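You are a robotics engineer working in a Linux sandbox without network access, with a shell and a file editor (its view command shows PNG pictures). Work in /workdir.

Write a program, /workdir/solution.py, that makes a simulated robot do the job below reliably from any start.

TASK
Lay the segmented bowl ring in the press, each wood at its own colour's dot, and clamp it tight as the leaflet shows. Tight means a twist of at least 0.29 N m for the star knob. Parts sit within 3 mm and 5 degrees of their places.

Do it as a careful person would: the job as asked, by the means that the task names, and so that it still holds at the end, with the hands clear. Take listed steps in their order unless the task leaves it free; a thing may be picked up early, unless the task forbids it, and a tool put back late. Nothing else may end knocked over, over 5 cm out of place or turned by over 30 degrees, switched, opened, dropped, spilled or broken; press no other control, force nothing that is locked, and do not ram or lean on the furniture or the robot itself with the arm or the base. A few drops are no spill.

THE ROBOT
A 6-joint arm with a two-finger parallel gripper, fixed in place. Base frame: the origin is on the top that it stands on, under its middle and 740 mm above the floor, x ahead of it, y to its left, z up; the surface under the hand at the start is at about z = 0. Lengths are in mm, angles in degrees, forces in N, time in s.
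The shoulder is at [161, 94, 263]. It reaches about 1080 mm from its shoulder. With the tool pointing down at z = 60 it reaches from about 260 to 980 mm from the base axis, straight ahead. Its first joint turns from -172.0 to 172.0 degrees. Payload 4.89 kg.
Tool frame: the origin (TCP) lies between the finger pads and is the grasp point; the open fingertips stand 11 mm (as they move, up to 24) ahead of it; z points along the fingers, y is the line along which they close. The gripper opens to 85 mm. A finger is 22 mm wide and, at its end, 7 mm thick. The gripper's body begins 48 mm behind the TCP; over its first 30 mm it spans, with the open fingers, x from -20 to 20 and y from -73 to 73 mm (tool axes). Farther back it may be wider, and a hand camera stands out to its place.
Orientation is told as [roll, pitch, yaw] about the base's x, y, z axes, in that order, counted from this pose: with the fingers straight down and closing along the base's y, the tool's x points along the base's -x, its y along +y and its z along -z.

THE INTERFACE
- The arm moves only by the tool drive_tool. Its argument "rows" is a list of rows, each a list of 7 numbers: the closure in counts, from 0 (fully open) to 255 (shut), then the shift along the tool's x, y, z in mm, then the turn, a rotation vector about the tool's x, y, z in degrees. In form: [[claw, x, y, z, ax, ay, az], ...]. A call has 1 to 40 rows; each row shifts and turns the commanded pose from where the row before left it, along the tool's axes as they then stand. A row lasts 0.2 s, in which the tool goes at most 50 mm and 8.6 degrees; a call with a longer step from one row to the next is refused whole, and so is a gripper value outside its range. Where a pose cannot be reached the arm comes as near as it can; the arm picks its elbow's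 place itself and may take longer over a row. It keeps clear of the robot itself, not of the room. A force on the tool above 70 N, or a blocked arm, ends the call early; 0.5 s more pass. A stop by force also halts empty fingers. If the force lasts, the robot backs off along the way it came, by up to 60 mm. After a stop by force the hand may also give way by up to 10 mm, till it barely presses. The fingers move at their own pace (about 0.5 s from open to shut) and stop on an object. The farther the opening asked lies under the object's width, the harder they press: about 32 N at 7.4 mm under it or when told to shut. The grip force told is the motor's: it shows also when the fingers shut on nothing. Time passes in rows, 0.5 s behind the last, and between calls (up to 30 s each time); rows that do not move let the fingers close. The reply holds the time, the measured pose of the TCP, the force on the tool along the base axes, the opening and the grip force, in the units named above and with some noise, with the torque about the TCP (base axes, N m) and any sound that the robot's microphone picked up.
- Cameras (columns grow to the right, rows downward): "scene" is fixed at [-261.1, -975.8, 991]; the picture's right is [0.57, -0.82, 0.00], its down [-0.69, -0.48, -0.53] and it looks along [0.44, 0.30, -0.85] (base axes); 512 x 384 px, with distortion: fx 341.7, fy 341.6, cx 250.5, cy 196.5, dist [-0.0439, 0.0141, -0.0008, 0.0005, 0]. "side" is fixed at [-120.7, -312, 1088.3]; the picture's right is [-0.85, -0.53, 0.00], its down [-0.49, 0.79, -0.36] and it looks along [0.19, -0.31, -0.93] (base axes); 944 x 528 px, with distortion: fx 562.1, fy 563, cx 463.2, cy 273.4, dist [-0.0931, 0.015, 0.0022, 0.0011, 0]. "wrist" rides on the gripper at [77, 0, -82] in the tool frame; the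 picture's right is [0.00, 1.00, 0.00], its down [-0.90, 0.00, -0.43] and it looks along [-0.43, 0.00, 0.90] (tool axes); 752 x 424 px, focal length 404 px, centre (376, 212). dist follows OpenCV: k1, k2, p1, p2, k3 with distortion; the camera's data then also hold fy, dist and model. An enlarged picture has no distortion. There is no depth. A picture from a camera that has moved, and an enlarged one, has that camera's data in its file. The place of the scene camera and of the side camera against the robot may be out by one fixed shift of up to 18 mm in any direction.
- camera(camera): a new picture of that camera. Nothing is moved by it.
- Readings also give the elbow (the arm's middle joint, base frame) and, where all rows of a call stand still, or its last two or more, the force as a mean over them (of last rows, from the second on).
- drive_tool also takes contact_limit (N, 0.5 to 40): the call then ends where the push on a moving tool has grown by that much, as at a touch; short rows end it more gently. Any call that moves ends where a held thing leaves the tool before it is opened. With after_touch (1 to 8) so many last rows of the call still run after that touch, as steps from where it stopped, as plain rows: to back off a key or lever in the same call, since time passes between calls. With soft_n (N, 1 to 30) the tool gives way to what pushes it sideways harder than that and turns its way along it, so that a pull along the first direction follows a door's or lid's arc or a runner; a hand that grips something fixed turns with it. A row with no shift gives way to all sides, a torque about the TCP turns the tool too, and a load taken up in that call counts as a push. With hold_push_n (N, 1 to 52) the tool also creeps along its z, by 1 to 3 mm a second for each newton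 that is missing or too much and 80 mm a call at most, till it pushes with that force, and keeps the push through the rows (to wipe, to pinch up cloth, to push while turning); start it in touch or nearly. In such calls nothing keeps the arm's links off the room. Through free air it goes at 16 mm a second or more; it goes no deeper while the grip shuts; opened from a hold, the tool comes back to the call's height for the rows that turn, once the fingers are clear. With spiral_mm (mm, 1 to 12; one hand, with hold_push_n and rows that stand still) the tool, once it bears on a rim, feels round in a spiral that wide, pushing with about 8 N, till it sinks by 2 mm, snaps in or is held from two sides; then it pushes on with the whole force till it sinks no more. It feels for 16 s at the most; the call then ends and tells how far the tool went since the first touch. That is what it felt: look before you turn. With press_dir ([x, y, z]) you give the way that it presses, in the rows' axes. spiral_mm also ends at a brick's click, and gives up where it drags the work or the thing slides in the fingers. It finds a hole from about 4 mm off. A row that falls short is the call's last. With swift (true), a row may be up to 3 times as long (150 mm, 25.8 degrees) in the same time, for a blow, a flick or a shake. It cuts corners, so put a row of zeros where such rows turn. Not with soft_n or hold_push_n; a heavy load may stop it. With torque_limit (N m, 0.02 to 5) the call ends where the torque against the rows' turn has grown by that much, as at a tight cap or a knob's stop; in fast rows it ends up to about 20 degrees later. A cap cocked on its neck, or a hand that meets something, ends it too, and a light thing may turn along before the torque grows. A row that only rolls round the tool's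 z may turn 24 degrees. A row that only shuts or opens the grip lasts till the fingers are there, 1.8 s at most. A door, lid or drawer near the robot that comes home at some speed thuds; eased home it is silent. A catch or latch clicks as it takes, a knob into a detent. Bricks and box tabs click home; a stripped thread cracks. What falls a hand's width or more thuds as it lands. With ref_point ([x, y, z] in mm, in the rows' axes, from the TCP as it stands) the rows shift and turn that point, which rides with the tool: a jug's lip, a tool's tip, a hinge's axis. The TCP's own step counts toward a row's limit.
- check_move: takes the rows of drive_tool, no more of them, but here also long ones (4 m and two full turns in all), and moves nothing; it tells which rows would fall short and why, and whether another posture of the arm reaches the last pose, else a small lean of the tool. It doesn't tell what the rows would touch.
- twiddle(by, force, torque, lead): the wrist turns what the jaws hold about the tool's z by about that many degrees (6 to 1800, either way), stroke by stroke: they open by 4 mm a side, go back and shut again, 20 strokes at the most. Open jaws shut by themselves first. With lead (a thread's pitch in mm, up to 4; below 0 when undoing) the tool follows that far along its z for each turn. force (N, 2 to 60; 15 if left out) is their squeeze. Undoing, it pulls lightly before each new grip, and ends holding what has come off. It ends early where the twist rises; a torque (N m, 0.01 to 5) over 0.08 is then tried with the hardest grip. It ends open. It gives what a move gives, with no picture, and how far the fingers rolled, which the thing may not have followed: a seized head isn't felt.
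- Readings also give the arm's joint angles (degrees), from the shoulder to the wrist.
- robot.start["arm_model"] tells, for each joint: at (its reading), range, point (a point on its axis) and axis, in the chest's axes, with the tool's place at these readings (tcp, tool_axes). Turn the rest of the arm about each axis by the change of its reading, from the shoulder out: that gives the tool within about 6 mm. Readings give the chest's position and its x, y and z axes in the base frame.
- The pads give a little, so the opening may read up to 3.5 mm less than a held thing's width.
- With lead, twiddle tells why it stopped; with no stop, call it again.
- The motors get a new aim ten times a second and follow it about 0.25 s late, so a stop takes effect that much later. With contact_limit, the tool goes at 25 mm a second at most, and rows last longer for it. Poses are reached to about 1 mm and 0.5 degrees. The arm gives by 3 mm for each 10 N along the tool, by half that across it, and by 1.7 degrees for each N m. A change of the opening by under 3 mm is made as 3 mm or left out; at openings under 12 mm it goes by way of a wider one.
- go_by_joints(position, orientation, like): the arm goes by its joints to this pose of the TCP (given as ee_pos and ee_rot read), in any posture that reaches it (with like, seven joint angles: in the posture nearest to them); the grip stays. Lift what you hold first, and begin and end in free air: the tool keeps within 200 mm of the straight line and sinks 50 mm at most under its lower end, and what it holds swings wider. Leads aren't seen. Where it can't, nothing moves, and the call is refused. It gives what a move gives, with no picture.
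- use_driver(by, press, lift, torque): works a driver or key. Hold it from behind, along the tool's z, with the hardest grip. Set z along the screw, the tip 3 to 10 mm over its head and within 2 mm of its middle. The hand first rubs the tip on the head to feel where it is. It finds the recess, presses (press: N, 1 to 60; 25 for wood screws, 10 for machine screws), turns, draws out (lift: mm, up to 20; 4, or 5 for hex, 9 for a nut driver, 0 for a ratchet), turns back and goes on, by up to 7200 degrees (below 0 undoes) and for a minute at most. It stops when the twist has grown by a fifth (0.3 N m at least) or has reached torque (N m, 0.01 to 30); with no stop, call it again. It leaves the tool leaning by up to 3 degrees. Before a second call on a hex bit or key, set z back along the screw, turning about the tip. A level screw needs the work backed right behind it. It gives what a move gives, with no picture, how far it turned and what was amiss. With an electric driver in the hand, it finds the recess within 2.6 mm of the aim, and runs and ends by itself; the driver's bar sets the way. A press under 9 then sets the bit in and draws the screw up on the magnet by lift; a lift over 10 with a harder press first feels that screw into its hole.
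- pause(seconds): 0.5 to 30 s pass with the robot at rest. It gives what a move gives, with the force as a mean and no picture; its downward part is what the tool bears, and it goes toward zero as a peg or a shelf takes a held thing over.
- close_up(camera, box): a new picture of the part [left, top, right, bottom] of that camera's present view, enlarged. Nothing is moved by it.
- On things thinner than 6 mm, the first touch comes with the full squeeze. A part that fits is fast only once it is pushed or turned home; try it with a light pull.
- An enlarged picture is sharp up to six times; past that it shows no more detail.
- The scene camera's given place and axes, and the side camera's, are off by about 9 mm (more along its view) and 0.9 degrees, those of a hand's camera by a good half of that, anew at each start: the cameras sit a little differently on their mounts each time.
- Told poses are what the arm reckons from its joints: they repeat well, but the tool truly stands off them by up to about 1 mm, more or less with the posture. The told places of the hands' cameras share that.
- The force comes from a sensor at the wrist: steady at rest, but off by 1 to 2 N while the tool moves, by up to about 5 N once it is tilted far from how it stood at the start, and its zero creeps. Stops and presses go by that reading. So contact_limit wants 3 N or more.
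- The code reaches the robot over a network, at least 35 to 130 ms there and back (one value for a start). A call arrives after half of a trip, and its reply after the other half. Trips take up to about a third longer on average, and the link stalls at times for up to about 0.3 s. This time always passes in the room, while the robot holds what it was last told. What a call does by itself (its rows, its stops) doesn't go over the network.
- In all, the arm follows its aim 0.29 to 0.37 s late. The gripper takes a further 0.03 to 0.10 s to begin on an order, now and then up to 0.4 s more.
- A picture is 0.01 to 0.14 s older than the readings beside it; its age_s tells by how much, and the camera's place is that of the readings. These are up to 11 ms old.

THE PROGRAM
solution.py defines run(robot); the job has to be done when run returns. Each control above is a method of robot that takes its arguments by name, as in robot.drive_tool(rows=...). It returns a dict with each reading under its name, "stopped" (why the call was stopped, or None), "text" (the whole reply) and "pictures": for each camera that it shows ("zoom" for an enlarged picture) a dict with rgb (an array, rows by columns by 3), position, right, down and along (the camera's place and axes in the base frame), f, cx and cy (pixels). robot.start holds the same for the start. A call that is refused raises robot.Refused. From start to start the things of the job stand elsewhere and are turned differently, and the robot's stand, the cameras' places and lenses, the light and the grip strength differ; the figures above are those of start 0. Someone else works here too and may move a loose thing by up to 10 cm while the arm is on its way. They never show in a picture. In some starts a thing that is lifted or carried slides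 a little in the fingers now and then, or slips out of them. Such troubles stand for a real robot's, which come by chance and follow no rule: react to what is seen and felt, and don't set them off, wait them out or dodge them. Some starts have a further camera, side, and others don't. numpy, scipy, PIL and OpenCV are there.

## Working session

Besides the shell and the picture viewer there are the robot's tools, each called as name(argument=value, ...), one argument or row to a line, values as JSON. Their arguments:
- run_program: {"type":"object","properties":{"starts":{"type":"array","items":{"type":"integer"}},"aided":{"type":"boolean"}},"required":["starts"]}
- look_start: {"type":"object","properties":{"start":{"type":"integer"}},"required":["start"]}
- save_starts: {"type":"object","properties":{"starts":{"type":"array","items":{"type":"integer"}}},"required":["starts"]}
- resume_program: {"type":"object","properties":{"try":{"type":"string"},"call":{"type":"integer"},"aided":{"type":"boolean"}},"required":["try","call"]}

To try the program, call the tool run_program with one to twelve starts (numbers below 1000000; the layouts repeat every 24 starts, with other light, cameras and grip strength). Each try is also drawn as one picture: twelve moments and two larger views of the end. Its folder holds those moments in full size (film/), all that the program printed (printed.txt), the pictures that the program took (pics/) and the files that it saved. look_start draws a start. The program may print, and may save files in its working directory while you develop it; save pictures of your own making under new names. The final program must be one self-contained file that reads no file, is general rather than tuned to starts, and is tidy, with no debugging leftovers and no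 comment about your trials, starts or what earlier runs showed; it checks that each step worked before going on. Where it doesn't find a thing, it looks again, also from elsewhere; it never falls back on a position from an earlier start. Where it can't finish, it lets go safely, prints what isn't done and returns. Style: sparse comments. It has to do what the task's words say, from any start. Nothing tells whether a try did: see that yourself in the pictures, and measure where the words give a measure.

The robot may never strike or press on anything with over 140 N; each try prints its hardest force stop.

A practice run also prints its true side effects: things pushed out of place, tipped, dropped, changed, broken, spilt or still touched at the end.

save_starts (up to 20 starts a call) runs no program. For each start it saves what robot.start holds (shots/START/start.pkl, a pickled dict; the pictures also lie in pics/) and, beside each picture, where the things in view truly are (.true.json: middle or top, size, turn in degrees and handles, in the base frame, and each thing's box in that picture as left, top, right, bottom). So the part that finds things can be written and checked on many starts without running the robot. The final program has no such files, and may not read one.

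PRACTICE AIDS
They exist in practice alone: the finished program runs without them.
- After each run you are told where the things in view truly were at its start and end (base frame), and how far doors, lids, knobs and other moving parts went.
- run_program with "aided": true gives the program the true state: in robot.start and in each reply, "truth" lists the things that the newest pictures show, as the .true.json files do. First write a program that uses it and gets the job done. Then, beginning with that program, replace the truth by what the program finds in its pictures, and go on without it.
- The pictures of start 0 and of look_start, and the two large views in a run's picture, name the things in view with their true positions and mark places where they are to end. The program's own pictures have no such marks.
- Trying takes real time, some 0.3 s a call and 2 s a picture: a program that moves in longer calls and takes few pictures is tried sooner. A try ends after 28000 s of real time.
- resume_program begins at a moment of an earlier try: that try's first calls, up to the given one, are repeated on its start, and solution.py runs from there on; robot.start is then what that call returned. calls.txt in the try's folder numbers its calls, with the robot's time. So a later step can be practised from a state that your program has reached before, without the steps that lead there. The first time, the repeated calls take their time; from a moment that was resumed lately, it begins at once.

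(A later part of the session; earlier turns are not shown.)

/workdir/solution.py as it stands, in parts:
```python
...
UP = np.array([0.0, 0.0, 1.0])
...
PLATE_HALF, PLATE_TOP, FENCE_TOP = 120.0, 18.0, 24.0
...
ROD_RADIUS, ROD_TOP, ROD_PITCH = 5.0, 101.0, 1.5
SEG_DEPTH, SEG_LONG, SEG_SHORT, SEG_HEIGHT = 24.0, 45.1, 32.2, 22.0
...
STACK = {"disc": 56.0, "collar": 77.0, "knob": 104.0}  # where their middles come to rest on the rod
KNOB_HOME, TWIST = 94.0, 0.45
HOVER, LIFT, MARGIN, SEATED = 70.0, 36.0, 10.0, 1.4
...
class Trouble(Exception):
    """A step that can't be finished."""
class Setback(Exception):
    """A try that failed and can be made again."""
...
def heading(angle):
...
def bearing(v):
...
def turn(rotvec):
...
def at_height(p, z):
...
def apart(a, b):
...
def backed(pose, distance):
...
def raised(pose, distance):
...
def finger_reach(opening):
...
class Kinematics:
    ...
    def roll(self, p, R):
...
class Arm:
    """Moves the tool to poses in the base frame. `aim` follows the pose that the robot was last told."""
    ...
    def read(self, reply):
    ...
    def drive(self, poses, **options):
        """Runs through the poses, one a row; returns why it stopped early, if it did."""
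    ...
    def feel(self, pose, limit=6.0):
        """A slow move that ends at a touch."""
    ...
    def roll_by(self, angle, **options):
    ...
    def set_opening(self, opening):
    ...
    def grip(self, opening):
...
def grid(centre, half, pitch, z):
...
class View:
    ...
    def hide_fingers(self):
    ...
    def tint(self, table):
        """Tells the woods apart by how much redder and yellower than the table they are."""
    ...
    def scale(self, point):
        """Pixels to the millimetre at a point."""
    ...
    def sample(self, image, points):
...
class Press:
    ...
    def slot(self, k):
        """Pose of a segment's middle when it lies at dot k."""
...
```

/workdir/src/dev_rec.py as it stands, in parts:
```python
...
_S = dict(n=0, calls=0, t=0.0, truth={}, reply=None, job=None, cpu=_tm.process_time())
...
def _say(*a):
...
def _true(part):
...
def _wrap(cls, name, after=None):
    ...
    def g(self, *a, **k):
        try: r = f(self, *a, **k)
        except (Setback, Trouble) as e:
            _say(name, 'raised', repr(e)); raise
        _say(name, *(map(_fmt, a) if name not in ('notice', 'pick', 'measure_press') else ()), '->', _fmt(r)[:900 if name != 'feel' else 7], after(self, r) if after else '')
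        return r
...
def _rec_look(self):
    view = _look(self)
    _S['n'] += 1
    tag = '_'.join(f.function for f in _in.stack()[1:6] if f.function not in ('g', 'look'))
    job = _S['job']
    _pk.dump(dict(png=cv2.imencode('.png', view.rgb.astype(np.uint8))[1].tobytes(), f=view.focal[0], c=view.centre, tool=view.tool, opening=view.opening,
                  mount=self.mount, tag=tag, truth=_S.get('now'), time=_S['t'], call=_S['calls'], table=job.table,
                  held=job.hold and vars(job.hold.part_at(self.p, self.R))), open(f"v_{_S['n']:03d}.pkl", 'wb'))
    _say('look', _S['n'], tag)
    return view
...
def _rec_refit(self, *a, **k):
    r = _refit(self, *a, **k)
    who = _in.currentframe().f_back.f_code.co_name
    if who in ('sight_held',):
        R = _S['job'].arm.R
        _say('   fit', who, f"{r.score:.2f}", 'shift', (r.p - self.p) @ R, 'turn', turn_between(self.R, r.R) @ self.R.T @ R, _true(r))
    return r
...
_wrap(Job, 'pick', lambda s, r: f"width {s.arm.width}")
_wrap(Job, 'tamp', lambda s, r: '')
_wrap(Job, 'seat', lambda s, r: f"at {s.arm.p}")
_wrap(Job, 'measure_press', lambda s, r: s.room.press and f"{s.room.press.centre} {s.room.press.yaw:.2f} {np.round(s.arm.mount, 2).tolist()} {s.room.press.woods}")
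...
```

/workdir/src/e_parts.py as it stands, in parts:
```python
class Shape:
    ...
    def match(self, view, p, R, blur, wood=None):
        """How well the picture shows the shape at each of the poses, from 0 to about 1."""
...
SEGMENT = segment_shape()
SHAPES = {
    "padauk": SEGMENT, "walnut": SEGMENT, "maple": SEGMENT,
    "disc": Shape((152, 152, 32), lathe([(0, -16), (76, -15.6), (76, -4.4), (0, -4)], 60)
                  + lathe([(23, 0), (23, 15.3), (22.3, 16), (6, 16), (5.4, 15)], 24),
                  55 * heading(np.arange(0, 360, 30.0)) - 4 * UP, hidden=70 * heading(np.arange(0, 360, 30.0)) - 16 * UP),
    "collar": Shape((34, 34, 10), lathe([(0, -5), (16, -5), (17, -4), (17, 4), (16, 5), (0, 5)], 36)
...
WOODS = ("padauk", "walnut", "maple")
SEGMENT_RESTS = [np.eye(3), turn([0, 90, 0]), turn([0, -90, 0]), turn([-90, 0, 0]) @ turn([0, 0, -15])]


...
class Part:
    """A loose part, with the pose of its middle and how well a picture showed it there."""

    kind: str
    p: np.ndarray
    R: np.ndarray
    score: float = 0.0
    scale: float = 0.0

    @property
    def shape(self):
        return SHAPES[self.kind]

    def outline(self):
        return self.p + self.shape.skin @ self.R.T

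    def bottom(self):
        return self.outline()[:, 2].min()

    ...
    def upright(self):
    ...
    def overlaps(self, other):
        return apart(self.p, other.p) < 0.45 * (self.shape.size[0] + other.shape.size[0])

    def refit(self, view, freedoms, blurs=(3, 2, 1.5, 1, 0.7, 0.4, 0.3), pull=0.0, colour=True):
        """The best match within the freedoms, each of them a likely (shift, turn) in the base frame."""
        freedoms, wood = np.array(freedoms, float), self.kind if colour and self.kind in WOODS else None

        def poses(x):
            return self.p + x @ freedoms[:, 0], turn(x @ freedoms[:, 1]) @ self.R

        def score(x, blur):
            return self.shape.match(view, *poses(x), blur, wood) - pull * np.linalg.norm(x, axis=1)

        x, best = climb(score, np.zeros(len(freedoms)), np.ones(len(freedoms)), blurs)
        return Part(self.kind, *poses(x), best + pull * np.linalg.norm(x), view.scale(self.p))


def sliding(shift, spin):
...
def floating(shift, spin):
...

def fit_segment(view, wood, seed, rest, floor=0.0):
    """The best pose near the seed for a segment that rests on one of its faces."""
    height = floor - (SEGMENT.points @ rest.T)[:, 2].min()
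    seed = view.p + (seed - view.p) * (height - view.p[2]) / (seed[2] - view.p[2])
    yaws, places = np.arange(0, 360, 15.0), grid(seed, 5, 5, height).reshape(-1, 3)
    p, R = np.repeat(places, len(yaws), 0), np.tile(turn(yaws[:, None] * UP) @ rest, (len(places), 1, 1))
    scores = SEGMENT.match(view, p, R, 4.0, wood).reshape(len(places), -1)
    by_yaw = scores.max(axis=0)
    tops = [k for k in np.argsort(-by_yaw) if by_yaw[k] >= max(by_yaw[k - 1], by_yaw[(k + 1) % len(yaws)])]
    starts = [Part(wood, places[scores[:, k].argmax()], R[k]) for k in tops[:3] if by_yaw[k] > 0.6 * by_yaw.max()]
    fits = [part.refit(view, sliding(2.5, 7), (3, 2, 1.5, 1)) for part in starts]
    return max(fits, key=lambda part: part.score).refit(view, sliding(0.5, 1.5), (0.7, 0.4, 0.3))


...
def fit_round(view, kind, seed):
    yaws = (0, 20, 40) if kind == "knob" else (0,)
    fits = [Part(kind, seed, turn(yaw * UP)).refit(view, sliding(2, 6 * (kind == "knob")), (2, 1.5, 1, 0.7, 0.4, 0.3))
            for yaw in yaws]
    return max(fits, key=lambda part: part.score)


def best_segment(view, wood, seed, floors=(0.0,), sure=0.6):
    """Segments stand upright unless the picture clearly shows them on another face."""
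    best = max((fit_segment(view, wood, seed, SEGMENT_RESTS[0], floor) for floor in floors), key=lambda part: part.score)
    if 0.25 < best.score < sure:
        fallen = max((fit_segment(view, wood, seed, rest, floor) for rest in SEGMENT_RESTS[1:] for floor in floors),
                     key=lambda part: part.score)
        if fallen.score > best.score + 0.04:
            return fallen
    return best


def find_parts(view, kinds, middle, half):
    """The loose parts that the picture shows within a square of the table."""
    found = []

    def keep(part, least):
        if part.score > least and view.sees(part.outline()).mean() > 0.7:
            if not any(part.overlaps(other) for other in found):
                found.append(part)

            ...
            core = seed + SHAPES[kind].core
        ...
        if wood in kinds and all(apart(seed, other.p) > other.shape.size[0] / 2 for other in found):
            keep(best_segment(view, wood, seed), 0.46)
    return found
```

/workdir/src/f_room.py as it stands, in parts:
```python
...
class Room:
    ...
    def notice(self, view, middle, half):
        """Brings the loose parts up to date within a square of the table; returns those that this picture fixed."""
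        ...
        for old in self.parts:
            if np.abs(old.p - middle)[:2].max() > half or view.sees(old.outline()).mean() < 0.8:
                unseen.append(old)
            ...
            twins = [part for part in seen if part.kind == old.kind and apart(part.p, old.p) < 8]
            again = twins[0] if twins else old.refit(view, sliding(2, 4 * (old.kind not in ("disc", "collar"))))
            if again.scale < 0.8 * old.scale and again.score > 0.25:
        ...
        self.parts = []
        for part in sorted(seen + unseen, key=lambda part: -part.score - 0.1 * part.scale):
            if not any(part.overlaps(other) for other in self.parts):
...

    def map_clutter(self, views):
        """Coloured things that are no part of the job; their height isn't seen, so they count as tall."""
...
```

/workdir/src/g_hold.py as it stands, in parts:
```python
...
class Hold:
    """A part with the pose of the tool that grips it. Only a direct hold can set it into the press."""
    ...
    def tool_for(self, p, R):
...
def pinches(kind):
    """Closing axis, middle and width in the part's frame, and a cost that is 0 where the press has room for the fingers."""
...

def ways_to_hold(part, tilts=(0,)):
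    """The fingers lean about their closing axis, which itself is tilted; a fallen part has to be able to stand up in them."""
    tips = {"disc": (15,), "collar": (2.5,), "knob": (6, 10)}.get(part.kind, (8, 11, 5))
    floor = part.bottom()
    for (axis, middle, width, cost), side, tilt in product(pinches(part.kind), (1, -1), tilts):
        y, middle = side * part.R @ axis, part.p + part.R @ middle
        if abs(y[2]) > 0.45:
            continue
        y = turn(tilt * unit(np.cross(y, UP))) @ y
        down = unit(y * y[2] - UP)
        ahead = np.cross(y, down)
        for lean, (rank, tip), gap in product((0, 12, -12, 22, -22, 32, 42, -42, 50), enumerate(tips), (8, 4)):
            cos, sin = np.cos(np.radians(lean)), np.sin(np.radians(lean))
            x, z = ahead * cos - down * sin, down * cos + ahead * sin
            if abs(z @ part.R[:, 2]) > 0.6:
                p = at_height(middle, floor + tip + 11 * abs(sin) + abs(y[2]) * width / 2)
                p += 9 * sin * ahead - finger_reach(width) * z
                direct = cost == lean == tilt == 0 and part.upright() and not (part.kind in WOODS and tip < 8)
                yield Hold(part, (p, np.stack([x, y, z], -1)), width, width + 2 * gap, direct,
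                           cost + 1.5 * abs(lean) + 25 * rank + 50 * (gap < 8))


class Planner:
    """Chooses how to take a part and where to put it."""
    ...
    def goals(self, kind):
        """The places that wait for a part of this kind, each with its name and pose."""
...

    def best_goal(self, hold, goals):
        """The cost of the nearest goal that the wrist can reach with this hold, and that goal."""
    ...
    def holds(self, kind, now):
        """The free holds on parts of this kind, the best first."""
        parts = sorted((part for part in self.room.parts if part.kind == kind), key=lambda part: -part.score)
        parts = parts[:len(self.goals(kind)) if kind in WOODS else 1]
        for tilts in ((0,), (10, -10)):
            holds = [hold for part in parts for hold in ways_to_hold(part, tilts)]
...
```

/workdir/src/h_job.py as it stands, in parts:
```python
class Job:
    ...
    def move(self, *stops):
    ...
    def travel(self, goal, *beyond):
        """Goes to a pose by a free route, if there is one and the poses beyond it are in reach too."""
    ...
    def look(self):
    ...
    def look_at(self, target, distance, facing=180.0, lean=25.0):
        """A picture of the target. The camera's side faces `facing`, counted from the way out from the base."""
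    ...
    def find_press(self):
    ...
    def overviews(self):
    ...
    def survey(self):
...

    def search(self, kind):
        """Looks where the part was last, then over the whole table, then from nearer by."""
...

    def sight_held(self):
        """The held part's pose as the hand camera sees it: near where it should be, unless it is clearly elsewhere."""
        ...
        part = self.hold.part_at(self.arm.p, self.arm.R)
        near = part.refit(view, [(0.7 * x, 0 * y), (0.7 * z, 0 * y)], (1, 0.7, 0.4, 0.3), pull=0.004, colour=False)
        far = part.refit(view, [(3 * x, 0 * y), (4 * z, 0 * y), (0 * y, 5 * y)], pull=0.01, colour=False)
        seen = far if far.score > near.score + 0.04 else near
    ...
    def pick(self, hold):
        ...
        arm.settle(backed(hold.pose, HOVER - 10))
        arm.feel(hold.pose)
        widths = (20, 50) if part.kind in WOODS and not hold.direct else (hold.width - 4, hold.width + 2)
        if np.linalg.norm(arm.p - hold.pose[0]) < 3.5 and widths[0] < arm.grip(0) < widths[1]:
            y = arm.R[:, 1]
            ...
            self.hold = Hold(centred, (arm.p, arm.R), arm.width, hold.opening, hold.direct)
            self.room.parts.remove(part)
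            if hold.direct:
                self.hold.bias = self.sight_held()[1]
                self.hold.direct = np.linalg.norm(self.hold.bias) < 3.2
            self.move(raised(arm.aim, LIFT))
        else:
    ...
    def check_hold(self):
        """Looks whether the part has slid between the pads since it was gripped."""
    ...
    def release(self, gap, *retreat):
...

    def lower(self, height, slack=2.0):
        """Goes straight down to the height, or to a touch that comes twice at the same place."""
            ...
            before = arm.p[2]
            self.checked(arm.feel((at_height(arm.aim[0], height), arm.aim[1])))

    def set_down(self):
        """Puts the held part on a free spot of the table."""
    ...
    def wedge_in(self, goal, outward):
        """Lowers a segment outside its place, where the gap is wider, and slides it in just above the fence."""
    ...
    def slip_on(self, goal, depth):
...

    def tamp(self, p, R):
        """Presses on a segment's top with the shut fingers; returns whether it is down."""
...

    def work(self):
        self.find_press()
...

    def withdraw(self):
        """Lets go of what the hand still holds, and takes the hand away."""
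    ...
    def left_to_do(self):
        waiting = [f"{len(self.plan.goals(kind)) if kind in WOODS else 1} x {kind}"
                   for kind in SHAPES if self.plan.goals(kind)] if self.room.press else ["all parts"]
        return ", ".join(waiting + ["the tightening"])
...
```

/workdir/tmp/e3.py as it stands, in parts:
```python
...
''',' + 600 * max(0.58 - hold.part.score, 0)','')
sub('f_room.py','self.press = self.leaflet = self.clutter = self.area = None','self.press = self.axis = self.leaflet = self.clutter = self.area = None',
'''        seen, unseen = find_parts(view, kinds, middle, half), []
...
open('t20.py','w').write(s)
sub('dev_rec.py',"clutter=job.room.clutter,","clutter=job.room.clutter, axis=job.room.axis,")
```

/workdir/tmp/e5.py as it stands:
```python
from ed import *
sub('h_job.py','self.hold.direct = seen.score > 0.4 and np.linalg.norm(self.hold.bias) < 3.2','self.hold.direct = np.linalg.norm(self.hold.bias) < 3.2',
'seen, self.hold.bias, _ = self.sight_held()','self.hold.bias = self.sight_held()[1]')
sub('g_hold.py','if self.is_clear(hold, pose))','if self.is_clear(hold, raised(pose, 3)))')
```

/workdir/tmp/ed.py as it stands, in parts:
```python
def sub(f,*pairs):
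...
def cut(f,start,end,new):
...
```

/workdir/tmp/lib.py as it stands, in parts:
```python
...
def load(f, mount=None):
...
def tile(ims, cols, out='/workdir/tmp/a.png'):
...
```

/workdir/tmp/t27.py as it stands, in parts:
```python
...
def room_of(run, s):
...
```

```bash
cd /workdir/tmp; grep -c TILT ../runs/01[78]*/log.txt ../runs/020*/log.txt | grep -v ":0"; cat > e6.py <<'E'
from ed import *
# parts
sub('e_parts.py','''    scale: float = 0.0

''','''    scale: float = 0.0
    astray: bool = False  # it has fallen and doesn't simply stand on the table

''','''        return apart(self.p, other.p) < 0.45 *''','''        return np.linalg.norm(self.p - other.p) < 0.45 *''',
'def refit(self, view, freedoms','def refit(self, views, freedoms',
'return self.shape.match(view, *poses(x), blur, wood) - pull * np.linalg.norm(x, axis=1)',
'return np.mean([self.shape.match(view, *poses(x), blur, wood) for view in views], axis=0) - pull * np.linalg.norm(x, axis=1)',
'np.linalg.norm(x), view.scale(self.p))','np.linalg.norm(x), views[0].scale(self.p))',
'part.refit(view, sliding(2.5, 7)','part.refit([view], sliding(2.5, 7)','.refit(view, sliding(0.5, 1.5)','.refit([view], sliding(0.5, 1.5)',
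'.refit(view, sliding(2, 6 *','.refit([view], sliding(2, 6 *',
'def fit_segment(view, wood, seed, rest, floor=0.0):','def fit_segment(view, wood, seed):',
'''    """The best pose near the seed for a segment that rests on one of its faces."""
    height = floor - (SEGMENT.points @ rest.T)[:, 2].min()
    seed = view.p + (seed - view.p) * (height - view.p[2]) / (seed[2] - view.p[2])
''','','grid(seed, 5, 5, height)','grid(seed, 5, 5, seed[2])','np.tile(turn(yaws[:, None] * UP) @ rest,','np.tile(turn(yaws[:, None] * UP),',
'keep(best_segment(view, wood, seed), 0.46)','keep(fit_segment(view, wood, seed), 0.46)',
'''SEGMENT_RESTS = [np.eye(3), turn([0, 90, 0]), turn([0, -90, 0]), turn([-90, 0, 0]) @ turn([0, 0, -15])]
''','')
cut('e_parts.py','def best_segment(','def find_parts','')
s=open('/workdir/src/e_parts.py').read().rstrip()+'''


def fallen_attitudes(kind):
    if kind in WOODS:
        rests = [turn(t) for t in ((0, 0, 0), (0, 90, 0), (0, -90, 0), (25, 0, 0), (-25, 0, 0), (0, 25, 0), (0, -25, 0))]
        rests += [turn([-90, 0, 0]) @ turn([0, 0, -15])]
        return [turn(yaw * UP) @ rest for rest in rests for yaw in range(0, 360, 20)]
    return [np.eye(3), *(turn(tilt * heading(way)) for tilt in (14, 28) for way in range(0, 360, 45))]


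def find_fallen(views, kind, floors, guesses):
    """The best match, in any attitude, for a part that has come down on one of these points or at a guessed pose."""
    shape, wood, starts = SHAPES[kind], kind if kind in WOODS else None, []
    if wood:
        floors = floors[np.min([view.sample(view.woods[wood], floors + 16 * UP) for view in views], axis=0) > 0.4]
    for R in fallen_attitudes(kind) if len(floors) else ():
        p = floors - (shape.skin @ R[2]).min() * UP
        scores = sum(shape.match(view, p, np.tile(R, (len(p), 1, 1)), 3.0, wood) for view in views)
        starts += [Part(kind, p[k], R, scores[k]) for k in np.argsort(-scores)[:8]]
    chosen = [Part(kind, *pose) for pose in guesses]
    for part in sorted(starts, key=lambda part: -part.score):
        if len(chosen) < 30 and sum(np.linalg.norm(part.p - other.p) < 14 for other in chosen) < 4:
            chosen.append(part)
    return [part.refit(views, floating(2.5, 7), (3, 2.5, 2, 1.5, 1, 1, 0.7, 0.5, 0.4)) for part in chosen]


'''
open('/workdir/src/e_parts.py','w').write(s)
# room
sub('f_room.py','old.refit(view, sliding','old.refit([view], sliding','if np.abs(old.p - middle)[:2].max() > half or','if old.astray or np.abs(old.p - middle)[:2].max() > half or',
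'key=lambda part: -part.score - 0.1 * part.scale):','key=lambda part: -part.astray - part.score - 0.1 * part.scale):',
'''    def map_clutter(self''','''    def notice_fallen(self, views, kind, middle, goals):
        """Looks round a place for a part that may lie anyhow, on top of anything that is known."""
        points, heights = grid(middle, 156, 6, 0).reshape(-1, 3), np.arange(1, 80, 2.0)
        floors = ((self.distance(points[:, None] + heights[:, None] * UP) < 0) * (heights + 1)).max(axis=1)
        fits = find_fallen(views, kind, points + floors[:, None] * UP, [pose for _, pose in goals][:6 if kind in WOODS else 1])
        known = [other for other in [*self.parts, *self.placed.values()] if other.kind == kind]
        part = max((part for part in fits if all(np.linalg.norm(part.p - other.p) > 18 for other in known)),
                   key=lambda part: part.score, default=None)
        if part is None or part.score < 0.4:
            return None
        part.astray = not part.upright() or part.bottom() > 4
        if not part.astray:
            part.p[2], part.R = part.shape.size[2] / 2, turn(bearing(part.R[:, 0]) * UP)
        home = [name for name, (p, _) in goals if np.linalg.norm(p - part.p) < 3.5 and part.upright()]
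        if home:
            self.placed[home[0]] = part
        else:
            self.parts.append(part)
        return part

    def map_clutter(self''')
# holds
cut('g_hold.py','def ways_to_hold','class Planner','''def ways_to_hold(part, tilts=(0,)):
    """The fingers lean about their closing axis, which itself may be tilted; a fallen part can be stood up in them."""
    tips = {"disc": (15,), "collar": (2.5,), "knob": (6, 10)}.get(part.kind, (8, 11, 5))
    top = np.abs(part.R[2]).argmax()
    up = part.R[:, top] * np.sign(part.R[2, top])
    for (axis, middle, width, cost), side, tilt in product(pinches(part.kind), (1, -1), tilts):
        if abs(axis[top]) > 0.1:
            continue
        ahead = np.cross(up, side * part.R @ axis)
        down = turn(tilt * ahead) @ -up
        y, foot = np.cross(down, ahead), part.p + part.R @ middle - up * part.shape.size[2] / 2
        for lean, (rank, tip), gap in product((0, 12, -12, 22, -22, 32, 42, -42, 50), enumerate(tips), (8, 4)):
            cos, sin = np.cos(np.radians(lean)), np.sin(np.radians(lean))
            x, z = ahead * cos - down * sin, down * cos + ahead * sin
            if abs(z @ part.R[:, 2]) > 0.6:
                p = foot + up * (tip + 11 * abs(sin) + abs(y @ up) * width / 2) + 9 * sin * ahead - finger_reach(width) * z
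                direct = cost == lean == tilt == 0 and part.upright() and not (part.kind in WOODS and tip < 8)
                yield Hold(part, (p, np.stack([x, y, z], -1)), width, width + 2 * gap, direct,
                           cost + 1.5 * abs(lean) + 25 * rank + 50 * (gap < 8))


''')
sub('g_hold.py','''        parts = sorted((part for part in self.room.parts if part.kind == kind), key=lambda part: -part.score)
        parts = parts[:len(self.goals(kind)) if kind in WOODS else 1]
''','''        parts = sorted((part for part in self.room.parts if part.kind == kind), key=lambda part: -part.score)
        parts = [part for part in parts if part.astray] or parts[:self.needed(kind)]
''','''    def best_goal(''','''    def needed(self, kind):
        return len({name for name, _ in self.goals(kind)})

    def missing(self, kind):
        return self.needed(kind) > sum(part.kind == kind for part in self.room.parts)

    def best_goal(''')
# job
cut('h_job.py','    def search(self','    def sight_held','''    def look_round(self, target):
        """Pictures of a place from two sides."""
        views = (self.look_at(target, 270, facing, 8) for facing in (-45, 135, 45))
        return list(islice((view for view in views if view), 2))

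    def search(self, kind):
        """Looks where a part was last, then over the whole table, at the press, and at the table from nearer by."""
        room = self.room
        near = [(room.press.centre + along * room.axis + ahead * room.leaflet.ahead, 340, facing) for facing in (30, 210)
                for ahead in (-30, -260, 180) for along in range(-480, 400, 210)]
        for target, distance, facing in [(self.lost, 0, 0), *self.overviews(), (room.press.centre, 0, 0), *near]:
            if target is not None and self.plan.missing(kind):
                views = [self.look_at(target, distance, facing)] if distance else self.look_round(target)
                if not distance and len(views) == 2:
                    room.notice_fallen(views, kind, target, self.plan.goals(kind))
                for view in filter(None, views):
                    room.notice(view, target, 0.8 * distance or 250)
        if self.plan.goals(kind) and not any(part.kind == kind for part in room.parts):
            raise Trouble(f"no {kind} part can be found")

    def approach(self, kind):
        """Goes over a part and returns a hold on it that rests on a picture from there."""
        fresh = []
        for _ in range(20):
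            hold = next(self.plan.holds(kind, self.arm.aim), None)
            if hold is None:
                break
            hover = backed(hold.pose, HOVER)
            self.arm.set_opening(hold.opening)
            if hold.part in fresh and apart(hover[0], self.arm.p) < 10 and np.sum(hover[1] * self.arm.R) > 2.97:
                return hold
            if self.travel(hover, hold.pose):
                self.lost = at_height(hold.part.p, 0)
                if hold.part.astray:
                    return hold
                fresh = self.room.notice(self.look(), hold.part.p, 150)
                if self.plan.missing(kind) and not any(part.kind == kind for part in fresh):
                    raise Setback("the part isn't where it was")
                if any(part.kind == kind and apart(part.p, hold.part.p) < 20 for part in fresh):
                    continue
            self.plan.failed.append(hold.pose)
        raise Setback(f"no {kind} part can be reached")

''')
sub('h_job.py','near = part.refit(view,','near = part.refit([view],','far = part.refit(view,','far = part.refit([view],',
'''            self.room.parts.remove(part)
            if hold.direct:
                self.hold.bias = self.sight_held()[1]
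                self.hold.direct = np.linalg.norm(self.hold.bias) < 3.2
''','''            if hold.direct:
                _, self.hold.bias, turned = self.sight_held()
                self.hold.direct = np.linalg.norm(self.hold.bias) < 3.2 and turned < 6
''','''        arm.feel(hold.pose)
        widths =''','''        arm.feel(hold.pose)
        self.room.parts.remove(part)
        widths =''')
cut('h_job.py','    def tamp(','    def work(','''    def tamp(self, top):
        """Presses on a point with the shut fingers; returns whether it bears them at that height."""
        arm, p = self.arm, top + finger_reach(0) * UP
        pose = (p, arm.kin.axes(p, -UP, np.clip(arm.kin.roll(*arm.aim), -160, 160)))
        arm.set_opening(0)
        if not self.travel(raised(pose, 35)):
            raise Setback("there is no way to the press")
        self.lower(p[2] - 5, limit=10.0)
        bears = abs(arm.p[2] - p[2]) < SEATED + 0.4
        self.move(raised(arm.aim, 35))
        return bears

    def confirm(self, k):
        """Feels whether the segment at dot k is down, and counts it as lost if it isn't."""
        if not self.tamp(self.room.press.slot(k)[0] + SEG_HEIGHT / 2 * UP):
            self.lost = at_height(self.room.placed.pop(k).p, 0)
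            raise Setback("a segment isn't down in its place")

    def check_ring(self):
        views = self.look_round(self.room.press.centre + FENCE_TOP * UP)
        for k, part in list(self.room.placed.items()):
            seen = views and Part(part.kind, *self.room.press.slot(k)).refit(views, floating(1, 1.5), (1.5, 1, 0.7, 0.4))
            if not seen or seen.score < 0.35 or np.linalg.norm(seen.p - part.p) > 2.5:
                self.confirm(k)

    def insert(self):
        arm, kind = self.arm, self.hold.part.kind
        name, pose = self.plan.best_goal(self.hold, self.plan.goals(kind))[1]
        depth = SEG_HEIGHT if kind in WOODS else ROD_TOP - Part(kind, *pose).bottom()
        if not self.travel(raised(self.hold.tool_for(*pose), depth + 13)):
            raise Setback("there is no way to the press")
        for offset in (8, 12, 16):
            self.check_hold()
            goal = self.hold.tool_for(*pose)
            left = self.wedge_in(goal, offset * pose[1][:, 0]) if kind in WOODS else self.slip_on(goal, depth)
            if left < (10 if kind in WOODS else SEATED + 1):
                self.room.placed[name] = Part(kind, *pose)
                self.release(4 if kind in WOODS else 6, raised(arm.aim, depth + 20))
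                if kind in WOODS and left > SEATED:
                    self.confirm(name)
                return
            self.move(raised(arm.aim, depth + 13 - left))
        raise Setback("the part doesn't go in")

    def tighten(self):
        """Runs the knob down stroke by stroke, and ends in small steps until the twist is there."""
        arm, kin, centre = self.arm, self.arm.kin, self.room.press.centre
        start, turned = centre + (STACK["knob"] - 6 + finger_reach(50)) * UP, 0.0
        axes = kin.axes(start, -UP, np.array(-160.0))
        arm.set_opening(64)
        if not self.travel(raised((start, axes), 30)):
            raise Setback("there is no way to the knob")
        arm.feel((start, axes))
        for _ in range(14):
            sunk = min(turned / 360 * ROD_PITCH, STACK["knob"] - KNOB_HOME)
            self.move((start - sunk * UP, kin.axes(start, -UP, kin.roll(*arm.aim))))
            arm.roll_by(-160 - kin.roll(*arm.aim))
            arm.grip(54)
            rest = arm.torque[2]
            if arm.grip(0) < 40:
                raise Trouble("the knob isn't on the rod")
            arm.drive([raised(arm.aim, -0.8)])
            arm.roll_by(320, torque_limit=0.12)
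            while kin.roll(*arm.aim) < 155 and arm.torque[2] - rest < TWIST:
                arm.roll_by(4)
            turned += kin.roll(*arm.aim) + 160
            tight = arm.torque[2] - rest >= TWIST
            arm.grip(62)
            if tight:
                self.move(raised(arm.aim, 45))
                self.tight = self.tamp(centre + (KNOB_HOME + 12) * UP)
                break
        if not self.tight:
            raise Trouble("the knob doesn't come down tight on the collar")

''')
cut('h_job.py','    def work(','    def withdraw','''    def step(self, kind, doubtful):
        """Takes one part to the press, or to where it can be gripped better; returns whether it is in."""
        if self.hold:
            self.set_down()
        if self.plan.missing(kind):
            self.search(kind)
            if not self.plan.goals(kind):
                return True
        if "disc" not in self.room.placed and (kind == "disc" or doubtful) and not any(part.astray for part in self.room.parts):
            self.check_ring()
        self.pick(self.approach(kind))
        if not self.hold.direct:
            return False
        self.insert()
        return True

    def work(self):
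        self.find_press()
        self.survey()
        tries, total, doubtful = 0, 0, False
        while kind := next((kind for kind in SHAPES if self.plan.goals(kind)), None):
            tries, total = tries + 1, total + 1
            if tries > 12 or total > 70:
                raise Trouble(f"the {kind} part can't be put in")
            try:
                if self.step(kind, doubtful):
                    tries = 0
                doubtful = False
            except Setback as why:
                print(f"{kind}: {why}")
                doubtful = apart(self.arm.p, self.room.press.centre) < PLATE_HALF
        self.tighten()

''')
sub('h_job.py','def lower(self, height, slack=2.0):','def lower(self, height, slack=2.0, limit=6.0):','arm.feel((at_height(arm.aim[0], height), arm.aim[1])))','arm.feel((at_height(arm.aim[0], height), arm.aim[1]), limit))',
'''f"{len(self.plan.goals(kind)) if kind in WOODS else 1} x {kind}"
                   for kind in SHAPES if self.plan.goals(kind)]''','''f"{self.plan.needed(kind)} x {kind}" for kind in SHAPES if self.plan.needed(kind)]''')
sub('dev_rec.py',"_wrap(Job, 'tamp', lambda s, r: '')","_wrap(Job, 'tamp', lambda s, r: '')\n_wrap(Room, 'notice_fallen', lambda s, r: r and _true(r))",
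"if name not in ('notice', 'pick', 'measure_press')","if name not in ('notice', 'pick', 'measure_press', 'notice_fallen')",
"held=job.hold and","parts=[vars(p) for p in job.room.parts], placed={k: vars(p) for k, p in job.room.placed.items()}, lost=job.lost, held=job.hold and",
"    if who in ('sight_held',):","    if who == 'check_ring': _say('   ring', self.kind, f'{r.score:.2f}', r.p - self.p)\n    if who in ('sight_held',):")
E
python e6.py
cat > ../src/dev_drop.py <<'E'
_rng = np.random.default_rng()
_D = dict(left=0, armed=None)
_pick0 = Job.pick
def _pick(self, hold):
    _pick0(self, hold)
    _D['armed'] = None
    if _D['left'] < 7 and _rng.random() < (0.33 if hold.part.kind in WOODS else 0.45):
        _D['armed'] = _rng.choice(['way', 'way', 'near', 'near', 'hover', 'slot'])
Job.pick = _pick
_drive0 = Arm.drive
def _drive(self, poses, **options):
    job, mode = _S['job'], _D['armed']
    names = [f.function for f in _in.stack()[1:8]]
    if mode and job.hold:
        k = None
        if mode in ('way', 'near') and 'travel' in names:
            d = np.array([apart(p, job.room.press.centre) for p, _ in poses])
            ks = np.flatnonzero(d < 160) if mode == 'near' else np.arange(len(d))
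            if len(ks): k = int(_rng.choice(ks))
        if mode == 'hover' and 'move' in names and ('wedge_in' in names or 'slip_on' in names): k = int(_rng.integers(len(poses)))
        if mode == 'slot' and 'lower' in names: k = int(_rng.integers(len(poses)))
        if k is not None:
            _D['armed'] = None; _D['left'] += 1
            claw, opening = self.claw, self.opening
            if k: _drive0(self, poses[:k], **options)
            self.set_opening(job.hold.width + 3); _drive0(self, (poses[k:] + poses[-1:] * 2)[:2])
            _say('DROP', mode, job.hold.part.kind, self.p)
            self.set_opening(job.hold.width + 3); _drive0(self, [raised(self.aim, 25), raised(self.aim, 50)])
            self.claw, self.opening = claw, opening; _drive0(self, [self.aim])
            return 'dropped'
    return _drive0(self, poses, **options)
Arm.drive = _drive
E
cat > ../build.sh <<'E'
#!/bin/sh
cd /workdir
case "$1" in
  final) cat src/[a-z]_*.py > solution.py;;
  drop) cat src/[a-z]_*.py src/dev_rec.py src/dev_drop.py > solution.py;;
  *) cat src/[a-z]_*.py src/dev_rec.py > solution.py;;
esac
python -m py_compile solution.py && wc -l solution.py
E
cd ..; ./build.sh drop; cd tmp; python t20.py 18 14; cat > t32.py <<'E'
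from t27 import *
import re
for r in ('020_start27','020_start47','020_start35','020_start29','020_start31','020_start37','020_start42'):
    room=room_of(r,0); ns=re.findall(r'look (\d+) look_at_inspect',open(f'/workdir/runs/{r}/log.txt').read())
    vs=[load(f'/workdir/runs/{r}/v_{int(n):03d}.pkl') for n in ns[:2]]
    for v in vs: v.hide_fingers(); v.tint(v.meta['table'])
    t=time.time(); out=[]
    for k in range(12):
        p=Part(room.press.woods[k],*room.press.slot(k)); f=p.refit(vs,floating(1,1.5),(1.5,1,.7,.4)); out.append(f"{p.kind[0]}{f.score:.2f}/{np.linalg.norm(f.p-p.p):.1f}")
    print(r,*out,f'{time.time()-t:.0f}s')
E
python t32.py
```

```text
../runs/017_start44/log.txt:2
../runs/018_start26/log.txt:2
../runs/018_start29/log.txt:1
../runs/018_start31/log.txt:2
../runs/018_start34/log.txt:2
../runs/018_start38/log.txt:2
../runs/018_start45/log.txt:2
../runs/018_start47/log.txt:2
../runs/020_start35/log.txt:1
1592 solution.py
18 p p P42/24 p w w W12/24 w m m m m m' M24/44 m d c k 5s
14 p p p w W22/24 w W12/44 w m m m m m M12/24 ^ m D12/46 d c k 5s
020_start27 p0.61/1.9 m0.60/1.5 w0.65/1.6 m0.66/2.0 p0.64/1.7 m0.55/1.5 w0.63/0.7 m0.64/1.6 p0.71/1.1 m0.65/1.4 w0.55/1.5 m0.55/1.7 2s
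020_start47 p0.60/1.6 m0.62/1.0 w0.60/1.9 m0.62/1.5 p0.62/0.9 m0.54/1.2 w0.61/1.0 m0.59/2.6 p0.69/1.7 m0.63/1.2 w0.54/3.6 m0.57/1.2 2s
020_start35 p0.62/0.8 m0.64/1.1 w0.62/2.0 m0.68/1.4 p0.66/0.9 m0.59/0.8 w0.65/1.3 m0.63/1.0 p0.70/1.3 m0.69/0.3 w0.55/0.8 m0.59/1.1 2s
020_start29 p0.64/1.5 m0.61/1.3 w0.66/1.3 m0.69/2.0 p0.66/0.9 m0.58/1.1 w0.65/2.8 m0.66/1.5 p0.72/1.1 m0.69/1.4 w0.60/2.6 m0.62/0.8 2s
020_start31 p0.61/1.6 m0.62/1.2 w0.63/2.3 m0.67/0.7 p0.65/0.7 m0.56/1.2 w0.61/1.5 m0.62/1.2 p0.68/1.5 m0.66/2.0 w0.60/1.8 m0.59/1.0 2s
020_start37 m0.65/0.9 p0.62/0.7 m0.52/0.9 w0.60/1.1 m0.61/1.0 p0.71/1.2 m0.66/0.8 w0.56/3.2 m0.56/1.3 p0.61/1.0 m0.60/1.1 w0.61/1.3 2s
020_start42 m0.64/0.7 p0.63/0.9 m0.53/1.4 w0.61/1.7 m0.62/0.9 p0.71/1.2 m0.63/1.2 w0.58/1.6 m0.56/1.1 p0.60/0.8 m0.59/0.7 w0.62/1.2 2s
```

```bash
cd /workdir; ls; ls src tmp | head -100; wc -l src/*; cat build.sh
```

```text
__pycache__
base.py
build.sh
explore1.py
explore2.py
explore3.py
pics
runs
shots
solution.py
src
start0
tmp
src:
a_geom.py
b_arm.py
c_view.py
d_press.py
dev_drop.py
dev_gather.py
dev_rec.py
dev_try1.py
dev_try2.py
dev_try3.py
e_parts.py
f_room.py
g_hold.py
h_job.py

tmp:
_all.py
a.png
cal.pkl
cal1.npy
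cal1.py
cal2.py
e1.py
e2.py
e3.py
e4.py
e5.py
e6.py
ed.py
geo1.py
lay.py
layouts.pkl
lg.sh
lib.py
m_scene_0.png
m_scene_12.png
m_side_0.png
m_side_12.png
m_side_18.png
m_side_6.png
meas.py
mont.py
o1.txt
o2.txt
probe.py
sh.py
sheet.py
t1.py
t10.py
t11.py
t12.py
t13.py
t2.py
t20.py
t20w.py
t21.py
t22.py
t23.py
t24.py
t25.py
t26.py
t27.py
t28.py
t29.py
t3.py
t30.py
t31.py
t32.py
t4.py
t5.py
t6.py
t7.py
t8.py
t9.py
top.py
top_0.png
top_12.png
worlds.pkl
   96 src/a_geom.py
  165 src/b_arm.py
  107 src/c_view.py
  108 src/d_press.py
   32 src/dev_drop.py
   50 src/dev_gather.py
   94 src/dev_rec.py
   60 src/dev_try1.py
   27 src/dev_try2.py
   17 src/dev_try3.py
  247 src/e_parts.py
  237 src/f_room.py
  136 src/g_hold.py
  370 src/h_job.py
 1746 total
#!/bin/sh
cd /workdir
case "$1" in
  final) cat src/[a-z]_*.py > solution.py;;
  drop) cat src/[a-z]_*.py src/dev_rec.py src/dev_drop.py > solution.py;;
  *) cat src/[a-z]_*.py src/dev_rec.py > solution.py;;
esac
python -m py_compile solution.py && wc -l solution.py
```

```bash
cd /workdir; cat src/a_geom.py src/b_arm.py
```

```text
"""Lays a segmented ring in its press and clamps it. Lengths in mm, angles in degrees."""
from contextlib import suppress
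from dataclasses import dataclass
from functools import lru_cache
from itertools import islice, product

import cv2
import numpy as np
from scipy.ndimage import map_coordinates, maximum_filter
from scipy.optimize import least_squares
from scipy.spatial.transform import Rotation

UP = np.array([0.0, 0.0, 1.0])
TOOL_DOWN = np.diag([-1.0, 1.0, -1.0])
LENS_AT = np.array([77.0, 0.0, -81.8])
LENS_AXES = np.array([[0, -0.903, -0.4297], [1, 0, 0], [0, -0.4297, 0.903]])
ARM_GIVE, ARM_RADIUS = 0.3, 49.0

PLATE_HALF, PLATE_TOP, FENCE_TOP = 120.0, 18.0, 24.0
DOT_CIRCLE, DOT_RADIUS, SLOT_CIRCLE = 108.0, 8.7, 72.75
ROD_RADIUS, ROD_TOP, ROD_PITCH = 5.0, 101.0, 1.5
SEG_DEPTH, SEG_LONG, SEG_SHORT, SEG_HEIGHT = 24.0, 45.1, 32.2, 22.0
LEAFLET_WIDTH, LEAFLET_HEIGHT, LEAFLET_RUN, LEAFLET_DEPTH = 420.0, 265.0, 135.0, 193.0
CLUTTER_HEIGHT = 180.0
STACK = {"disc": 56.0, "collar": 77.0, "knob": 104.0}  # where their middles come to rest on the rod
KNOB_HOME, TWIST = 94.0, 0.45
HOVER, LIFT, MARGIN, SEATED = 70.0, 36.0, 10.0, 1.4
WORK_SPAN = 450.0  # how far from the press, towards the robot, the job's parts are looked for


class Trouble(Exception):
    """A step that can't be finished."""


class Setback(Exception):
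    """A try that failed and can be made again."""


def unit(v):
    return v / np.linalg.norm(v, axis=-1, keepdims=True)


def dot(a, b):
    return np.sum(a * b, axis=-1)


def heading(angle):
    a = np.radians(angle)
    return np.stack([np.cos(a), np.sin(a), np.zeros_like(a)], -1)


def bearing(v):
    return np.degrees(np.arctan2(v[..., 1], v[..., 0]))


def wrap(angle):
    return (angle + 180.0) % 360.0 - 180.0


def turn(rotvec):
    return Rotation.from_rotvec(rotvec, degrees=True).as_matrix()


def turn_between(a, b):
    """Rotation vector, in a's axes, that takes a to b."""
    return Rotation.from_matrix(a.T @ b).as_rotvec(degrees=True)


def at_height(p, z):
    return np.array([p[0], p[1], z], float)


def apart(a, b):
    return float(np.hypot(a[0] - b[0], a[1] - b[1]))


def tool_axes(facing, lean=0.0):
    """The camera's side faces the bearing `facing`; the fingers lean that way by `lean`."""
    out, a = heading(facing), np.radians(lean)
    x = out * np.cos(a) + UP * np.sin(a)
    z = out * np.sin(a) - UP * np.cos(a)
    return np.stack([x, np.cross(z, x), z], -1)


def backed(pose, distance):
    return pose[0] - distance * pose[1][:, 2], pose[1]


def raised(pose, distance):
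    return pose[0] + distance * UP, pose[1]


def finger_reach(opening):
    return float(np.interp(opening, [0, 24, 35, 52, 68, 85], [23.7, 23.8, 23.0, 20.4, 16.5, 11.0]))


class Kinematics:
    """Closed-form model of the arm in the posture that it starts in."""

    def __init__(self, start):
        model = start["arm_model"]
        chest = np.array(start["chest position"], float)
        point, axis = np.array(model["point"]) + chest, np.array(model["axis"])
        side, flat = axis[1], lambda v: np.linalg.norm(v - (v @ axis[1]) * axis[1])
        self.root = point[0]
        self.upper, self.fore = flat(point[3] - point[1]), flat(point[4] - point[3])
        self.offsets = (point[[1, 4, 5]] - point[0]) @ side
        self.knuckle = (point[6] - point[5]) @ axis[5] * np.sign(axis[5] @ np.cross(axis[6], side))
        self.length = (np.array(model["tcp"]) + chest - point[5]) @ axis[6]
        self.roll_limit = model["range"][6][1] - 3.0
        bend = np.radians([model["range"][3][1] - 7.0, model["range"][3][0] + 10.0])
        self.spans = np.sqrt(self.upper**2 + self.fore**2 + 2 * self.upper * self.fore * np.cos(bend))

    def plane(self, p, z):
        wrist = p - self.length * z - self.root
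        radius = np.maximum(np.hypot(wrist[..., 0], wrist[..., 1]), self.offsets[2] + 1)
        out = heading(bearing(wrist) - np.degrees(np.arcsin(self.offsets[2] / radius)))
        side = np.cross(UP, out)
        return wrist, out, side, unit(np.cross(z, side))

    def roll(self, p, R):
        link = self.plane(p, R[..., 2])[3]
        return np.degrees(np.arctan2(dot(R[..., 1], link), -dot(R[..., 0], link)))

    def axes(self, p, z, roll):
        link, a = self.plane(p, z)[3], np.radians(roll)[..., None]
        x = -link * np.cos(a) - np.cross(z, link) * np.sin(a)
        return np.stack([x, np.cross(z, x), z], -1)

    def solve(self, p, R):
        """Whether the poses are in reach, and points along the forearm and the wrist that go with them."""
        wrist, out, side, link = self.plane(p, R[..., 2])
        inner = wrist - self.knuckle * link
        r, h = dot(inner, out), inner[..., 2]
        span = np.hypot(r, h)
        ok = (span > self.spans[0]) & (span < self.spans[1]) & (r > 135)
        ok &= np.abs(self.roll(p, R)) < self.roll_limit
        cos = (self.upper**2 + span**2 - self.fore**2) / (2 * self.upper * np.maximum(span, 1))
        rise = (np.arctan2(h, r) + np.arccos(np.clip(cos, -1, 1)))[..., None]
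        elbow = self.upper * (out * np.cos(rise) + UP * np.sin(rise)) + side * self.offsets[1]
        outer = inner + side * (self.offsets[1] - self.offsets[2])
        chain = [(elbow, outer, 10), (outer, inner, 3), (inner, wrist, 3)]
        points = [a + (b - a) * (k + 1) / count for a, b, count in chain for k in range(count)]
        caps = [outer + 20 * unit(outer - inner), inner - 14 * link, wrist - 20 * R[..., 2]]
        return ok, np.stack(points + caps, -2) + self.root

    def line(self, start, end, step, swing):
        """Poses from start (left out) to end, with the last joint kept within its range."""
        (p0, R0), (p1, R1) = start, end
        roll0, roll1 = self.roll(p0, R0), self.roll(p1, R1)
        count = int(max(np.linalg.norm(p1 - p0) / step, abs(roll1 - roll0) / swing)) + 1
        while True:
            t = np.linspace(0, 1, count + 1)[:, None]
            p = p0 + t * (p1 - p0)
            R = self.axes(p, unit(R0[:, 2] + t * (R1[:, 2] - R0[:, 2])), roll0 + t[:, 0] * (roll1 - roll0))
            most = np.degrees(np.arccos(np.clip(((R[:-1] * R[1:]).sum(axis=(1, 2)).min() - 1) / 2, -1, 1)))
            if most <= swing or count > 400:
                return p[1:], R[1:]
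            count = max(count + 1, int(count * most / swing))

    def stops(self, start, points, goal, delay):
        """Poses at the points between start and goal; the tool turns as it goes, the later the greater the delay."""
        p = np.array([start[0], *points, goal[0]])
        gone = np.cumsum(np.linalg.norm(np.diff(p[:, :2], axis=0), axis=1) + 1e-3)
        t = (gone / gone[-1]) ** delay
        z = unit(start[1][:, 2] + t[:, None] * (goal[1][:, 2] - start[1][:, 2]))
        return list(zip(p[1:], self.axes(p[1:], z, (1 - t) * self.roll(*start) + t * self.roll(*goal))))

    def path(self, stops, step, swing=8.0):
        legs = [self.line(a, b, step, swing) for a, b in zip(stops, stops[1:])]
        return tuple(np.concatenate(part) for part in zip(*legs))


class Arm:
    """Moves the tool to poses in the base frame. `aim` follows the pose that the robot was last told."""

    def __init__(self, robot):
        self.robot = robot
        self.kin = Kinematics(robot.start)
        self.claw, self.opening = 0, 85.0
        self.mount = np.zeros(6)
        self.read(robot.start)
        self.aim = (self.p, self.R)

    def read(self, reply):
        self.p = np.array(reply["ee_pos"], float)
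        self.R = Rotation.from_euler("xyz", reply["ee_rot"], degrees=True).as_matrix() @ TOOL_DOWN
        self.width = reply["grip_width"]
        self.force = np.array(reply.get("mean force", reply["wrist_force"]), float)
        self.torque = np.array(reply["torque"], float)
        return reply

    def rows(self, poses):
        return [[self.claw, *(R0.T @ (p1 - p0)).tolist(), *turn_between(R0, R1).tolist()]
                for (p0, R0), (p1, R1) in zip([self.aim, *poses], poses)]

    def drive(self, poses, **options):
        """Runs through the poses, one a row; returns why it stopped early, if it did."""
        for first in range(0, len(poses), 40):
            batch = poses[first:first + 40]
            stopped = self.read(self.robot.drive_tool(rows=self.rows(batch), **options))["stopped"]
            self.aim = batch[-1]
            off_turn = np.linalg.norm(turn_between(self.aim[1], self.R))
            if stopped or off_turn > 3 or np.linalg.norm(self.p - self.aim[0]) > 8:
                self.aim = (self.p, self.R if off_turn > 0.7 else self.aim[1])
                return stopped or "fell short"
        return None

    def move(self, *stops, step=40.0):
        """A move through free air, where the measured pose tells what the robot aims at."""
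        legs = [list(zip(*self.kin.line(a, b, step, 8.0))) for a, b in zip([self.aim, *stops], stops)]
        stopped = self.drive([pose for leg in legs for pose in leg + leg[-1:]])
        shift, twist = self.p - self.aim[0], turn_between(self.aim[1], self.R)
        self.aim = (self.aim[0] + shift * (1.0 if np.linalg.norm(shift) > 1.2 else 0.4),
                    self.aim[1] @ turn(twist * (1.0 if np.linalg.norm(twist) > 0.6 else 0.3)))
        return stopped

    def settle(self, pose):
        for _ in range(3):
            if np.linalg.norm(self.p - pose[0]) > 0.7 or np.linalg.norm(turn_between(self.R, pose[1])) > 0.5:
                self.move(pose)

    def feel(self, pose, limit=6.0):
        """A slow move that ends at a touch."""
        return self.drive(list(zip(*self.kin.path([self.aim, pose], 4.0))), contact_limit=limit)

    def wiggle(self, push, width):
        """Presses down and feels round in a spiral."""
        self.drive([self.aim] * 3, hold_push_n=push, spiral_mm=width, press_dir=(self.R.T @ -UP).tolist())
        self.aim = (self.p - ARM_GIVE * max(self.force[2], 0.0) * UP, self.R)

    def reaches(self, stops):
        p, R = self.kin.path([self.aim, *stops], 90.0, 25.0)
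        keep = np.unique(np.linspace(0, len(p) - 1, 40).round().astype(int))
        try:
            return "fall short" not in self.robot.check_move(rows=self.rows(list(zip(p[keep], R[keep]))))["text"]
        except self.robot.Refused:
            return False

    def roll_by(self, angle, **options):
        p, R = self.aim
        steps = np.linspace(0, angle, int(abs(angle) / 20) + 2)[1:]
        return self.drive([(p, R @ turn([0, 0, a])) for a in steps], **options)

    def set_opening(self, opening):
        self.opening = opening
        self.claw = int(round(np.interp(opening, [0, 24, 52, 85], [255, 183, 100, 0])))

    def grip(self, opening):
        self.set_opening(opening)
        self.drive([self.aim])
        return self.width

    def look(self):
        picture = self.robot.camera(camera="wrist")["pictures"]["wrist"]
        told = np.array([picture["right"], picture["down"], picture["along"]], float).T
        view = View(picture, (self.p, Rotation.from_matrix(told @ LENS_AXES.T).as_matrix()), self.width)
        view.mount(self.mount).hide_fingers()
        return view
```

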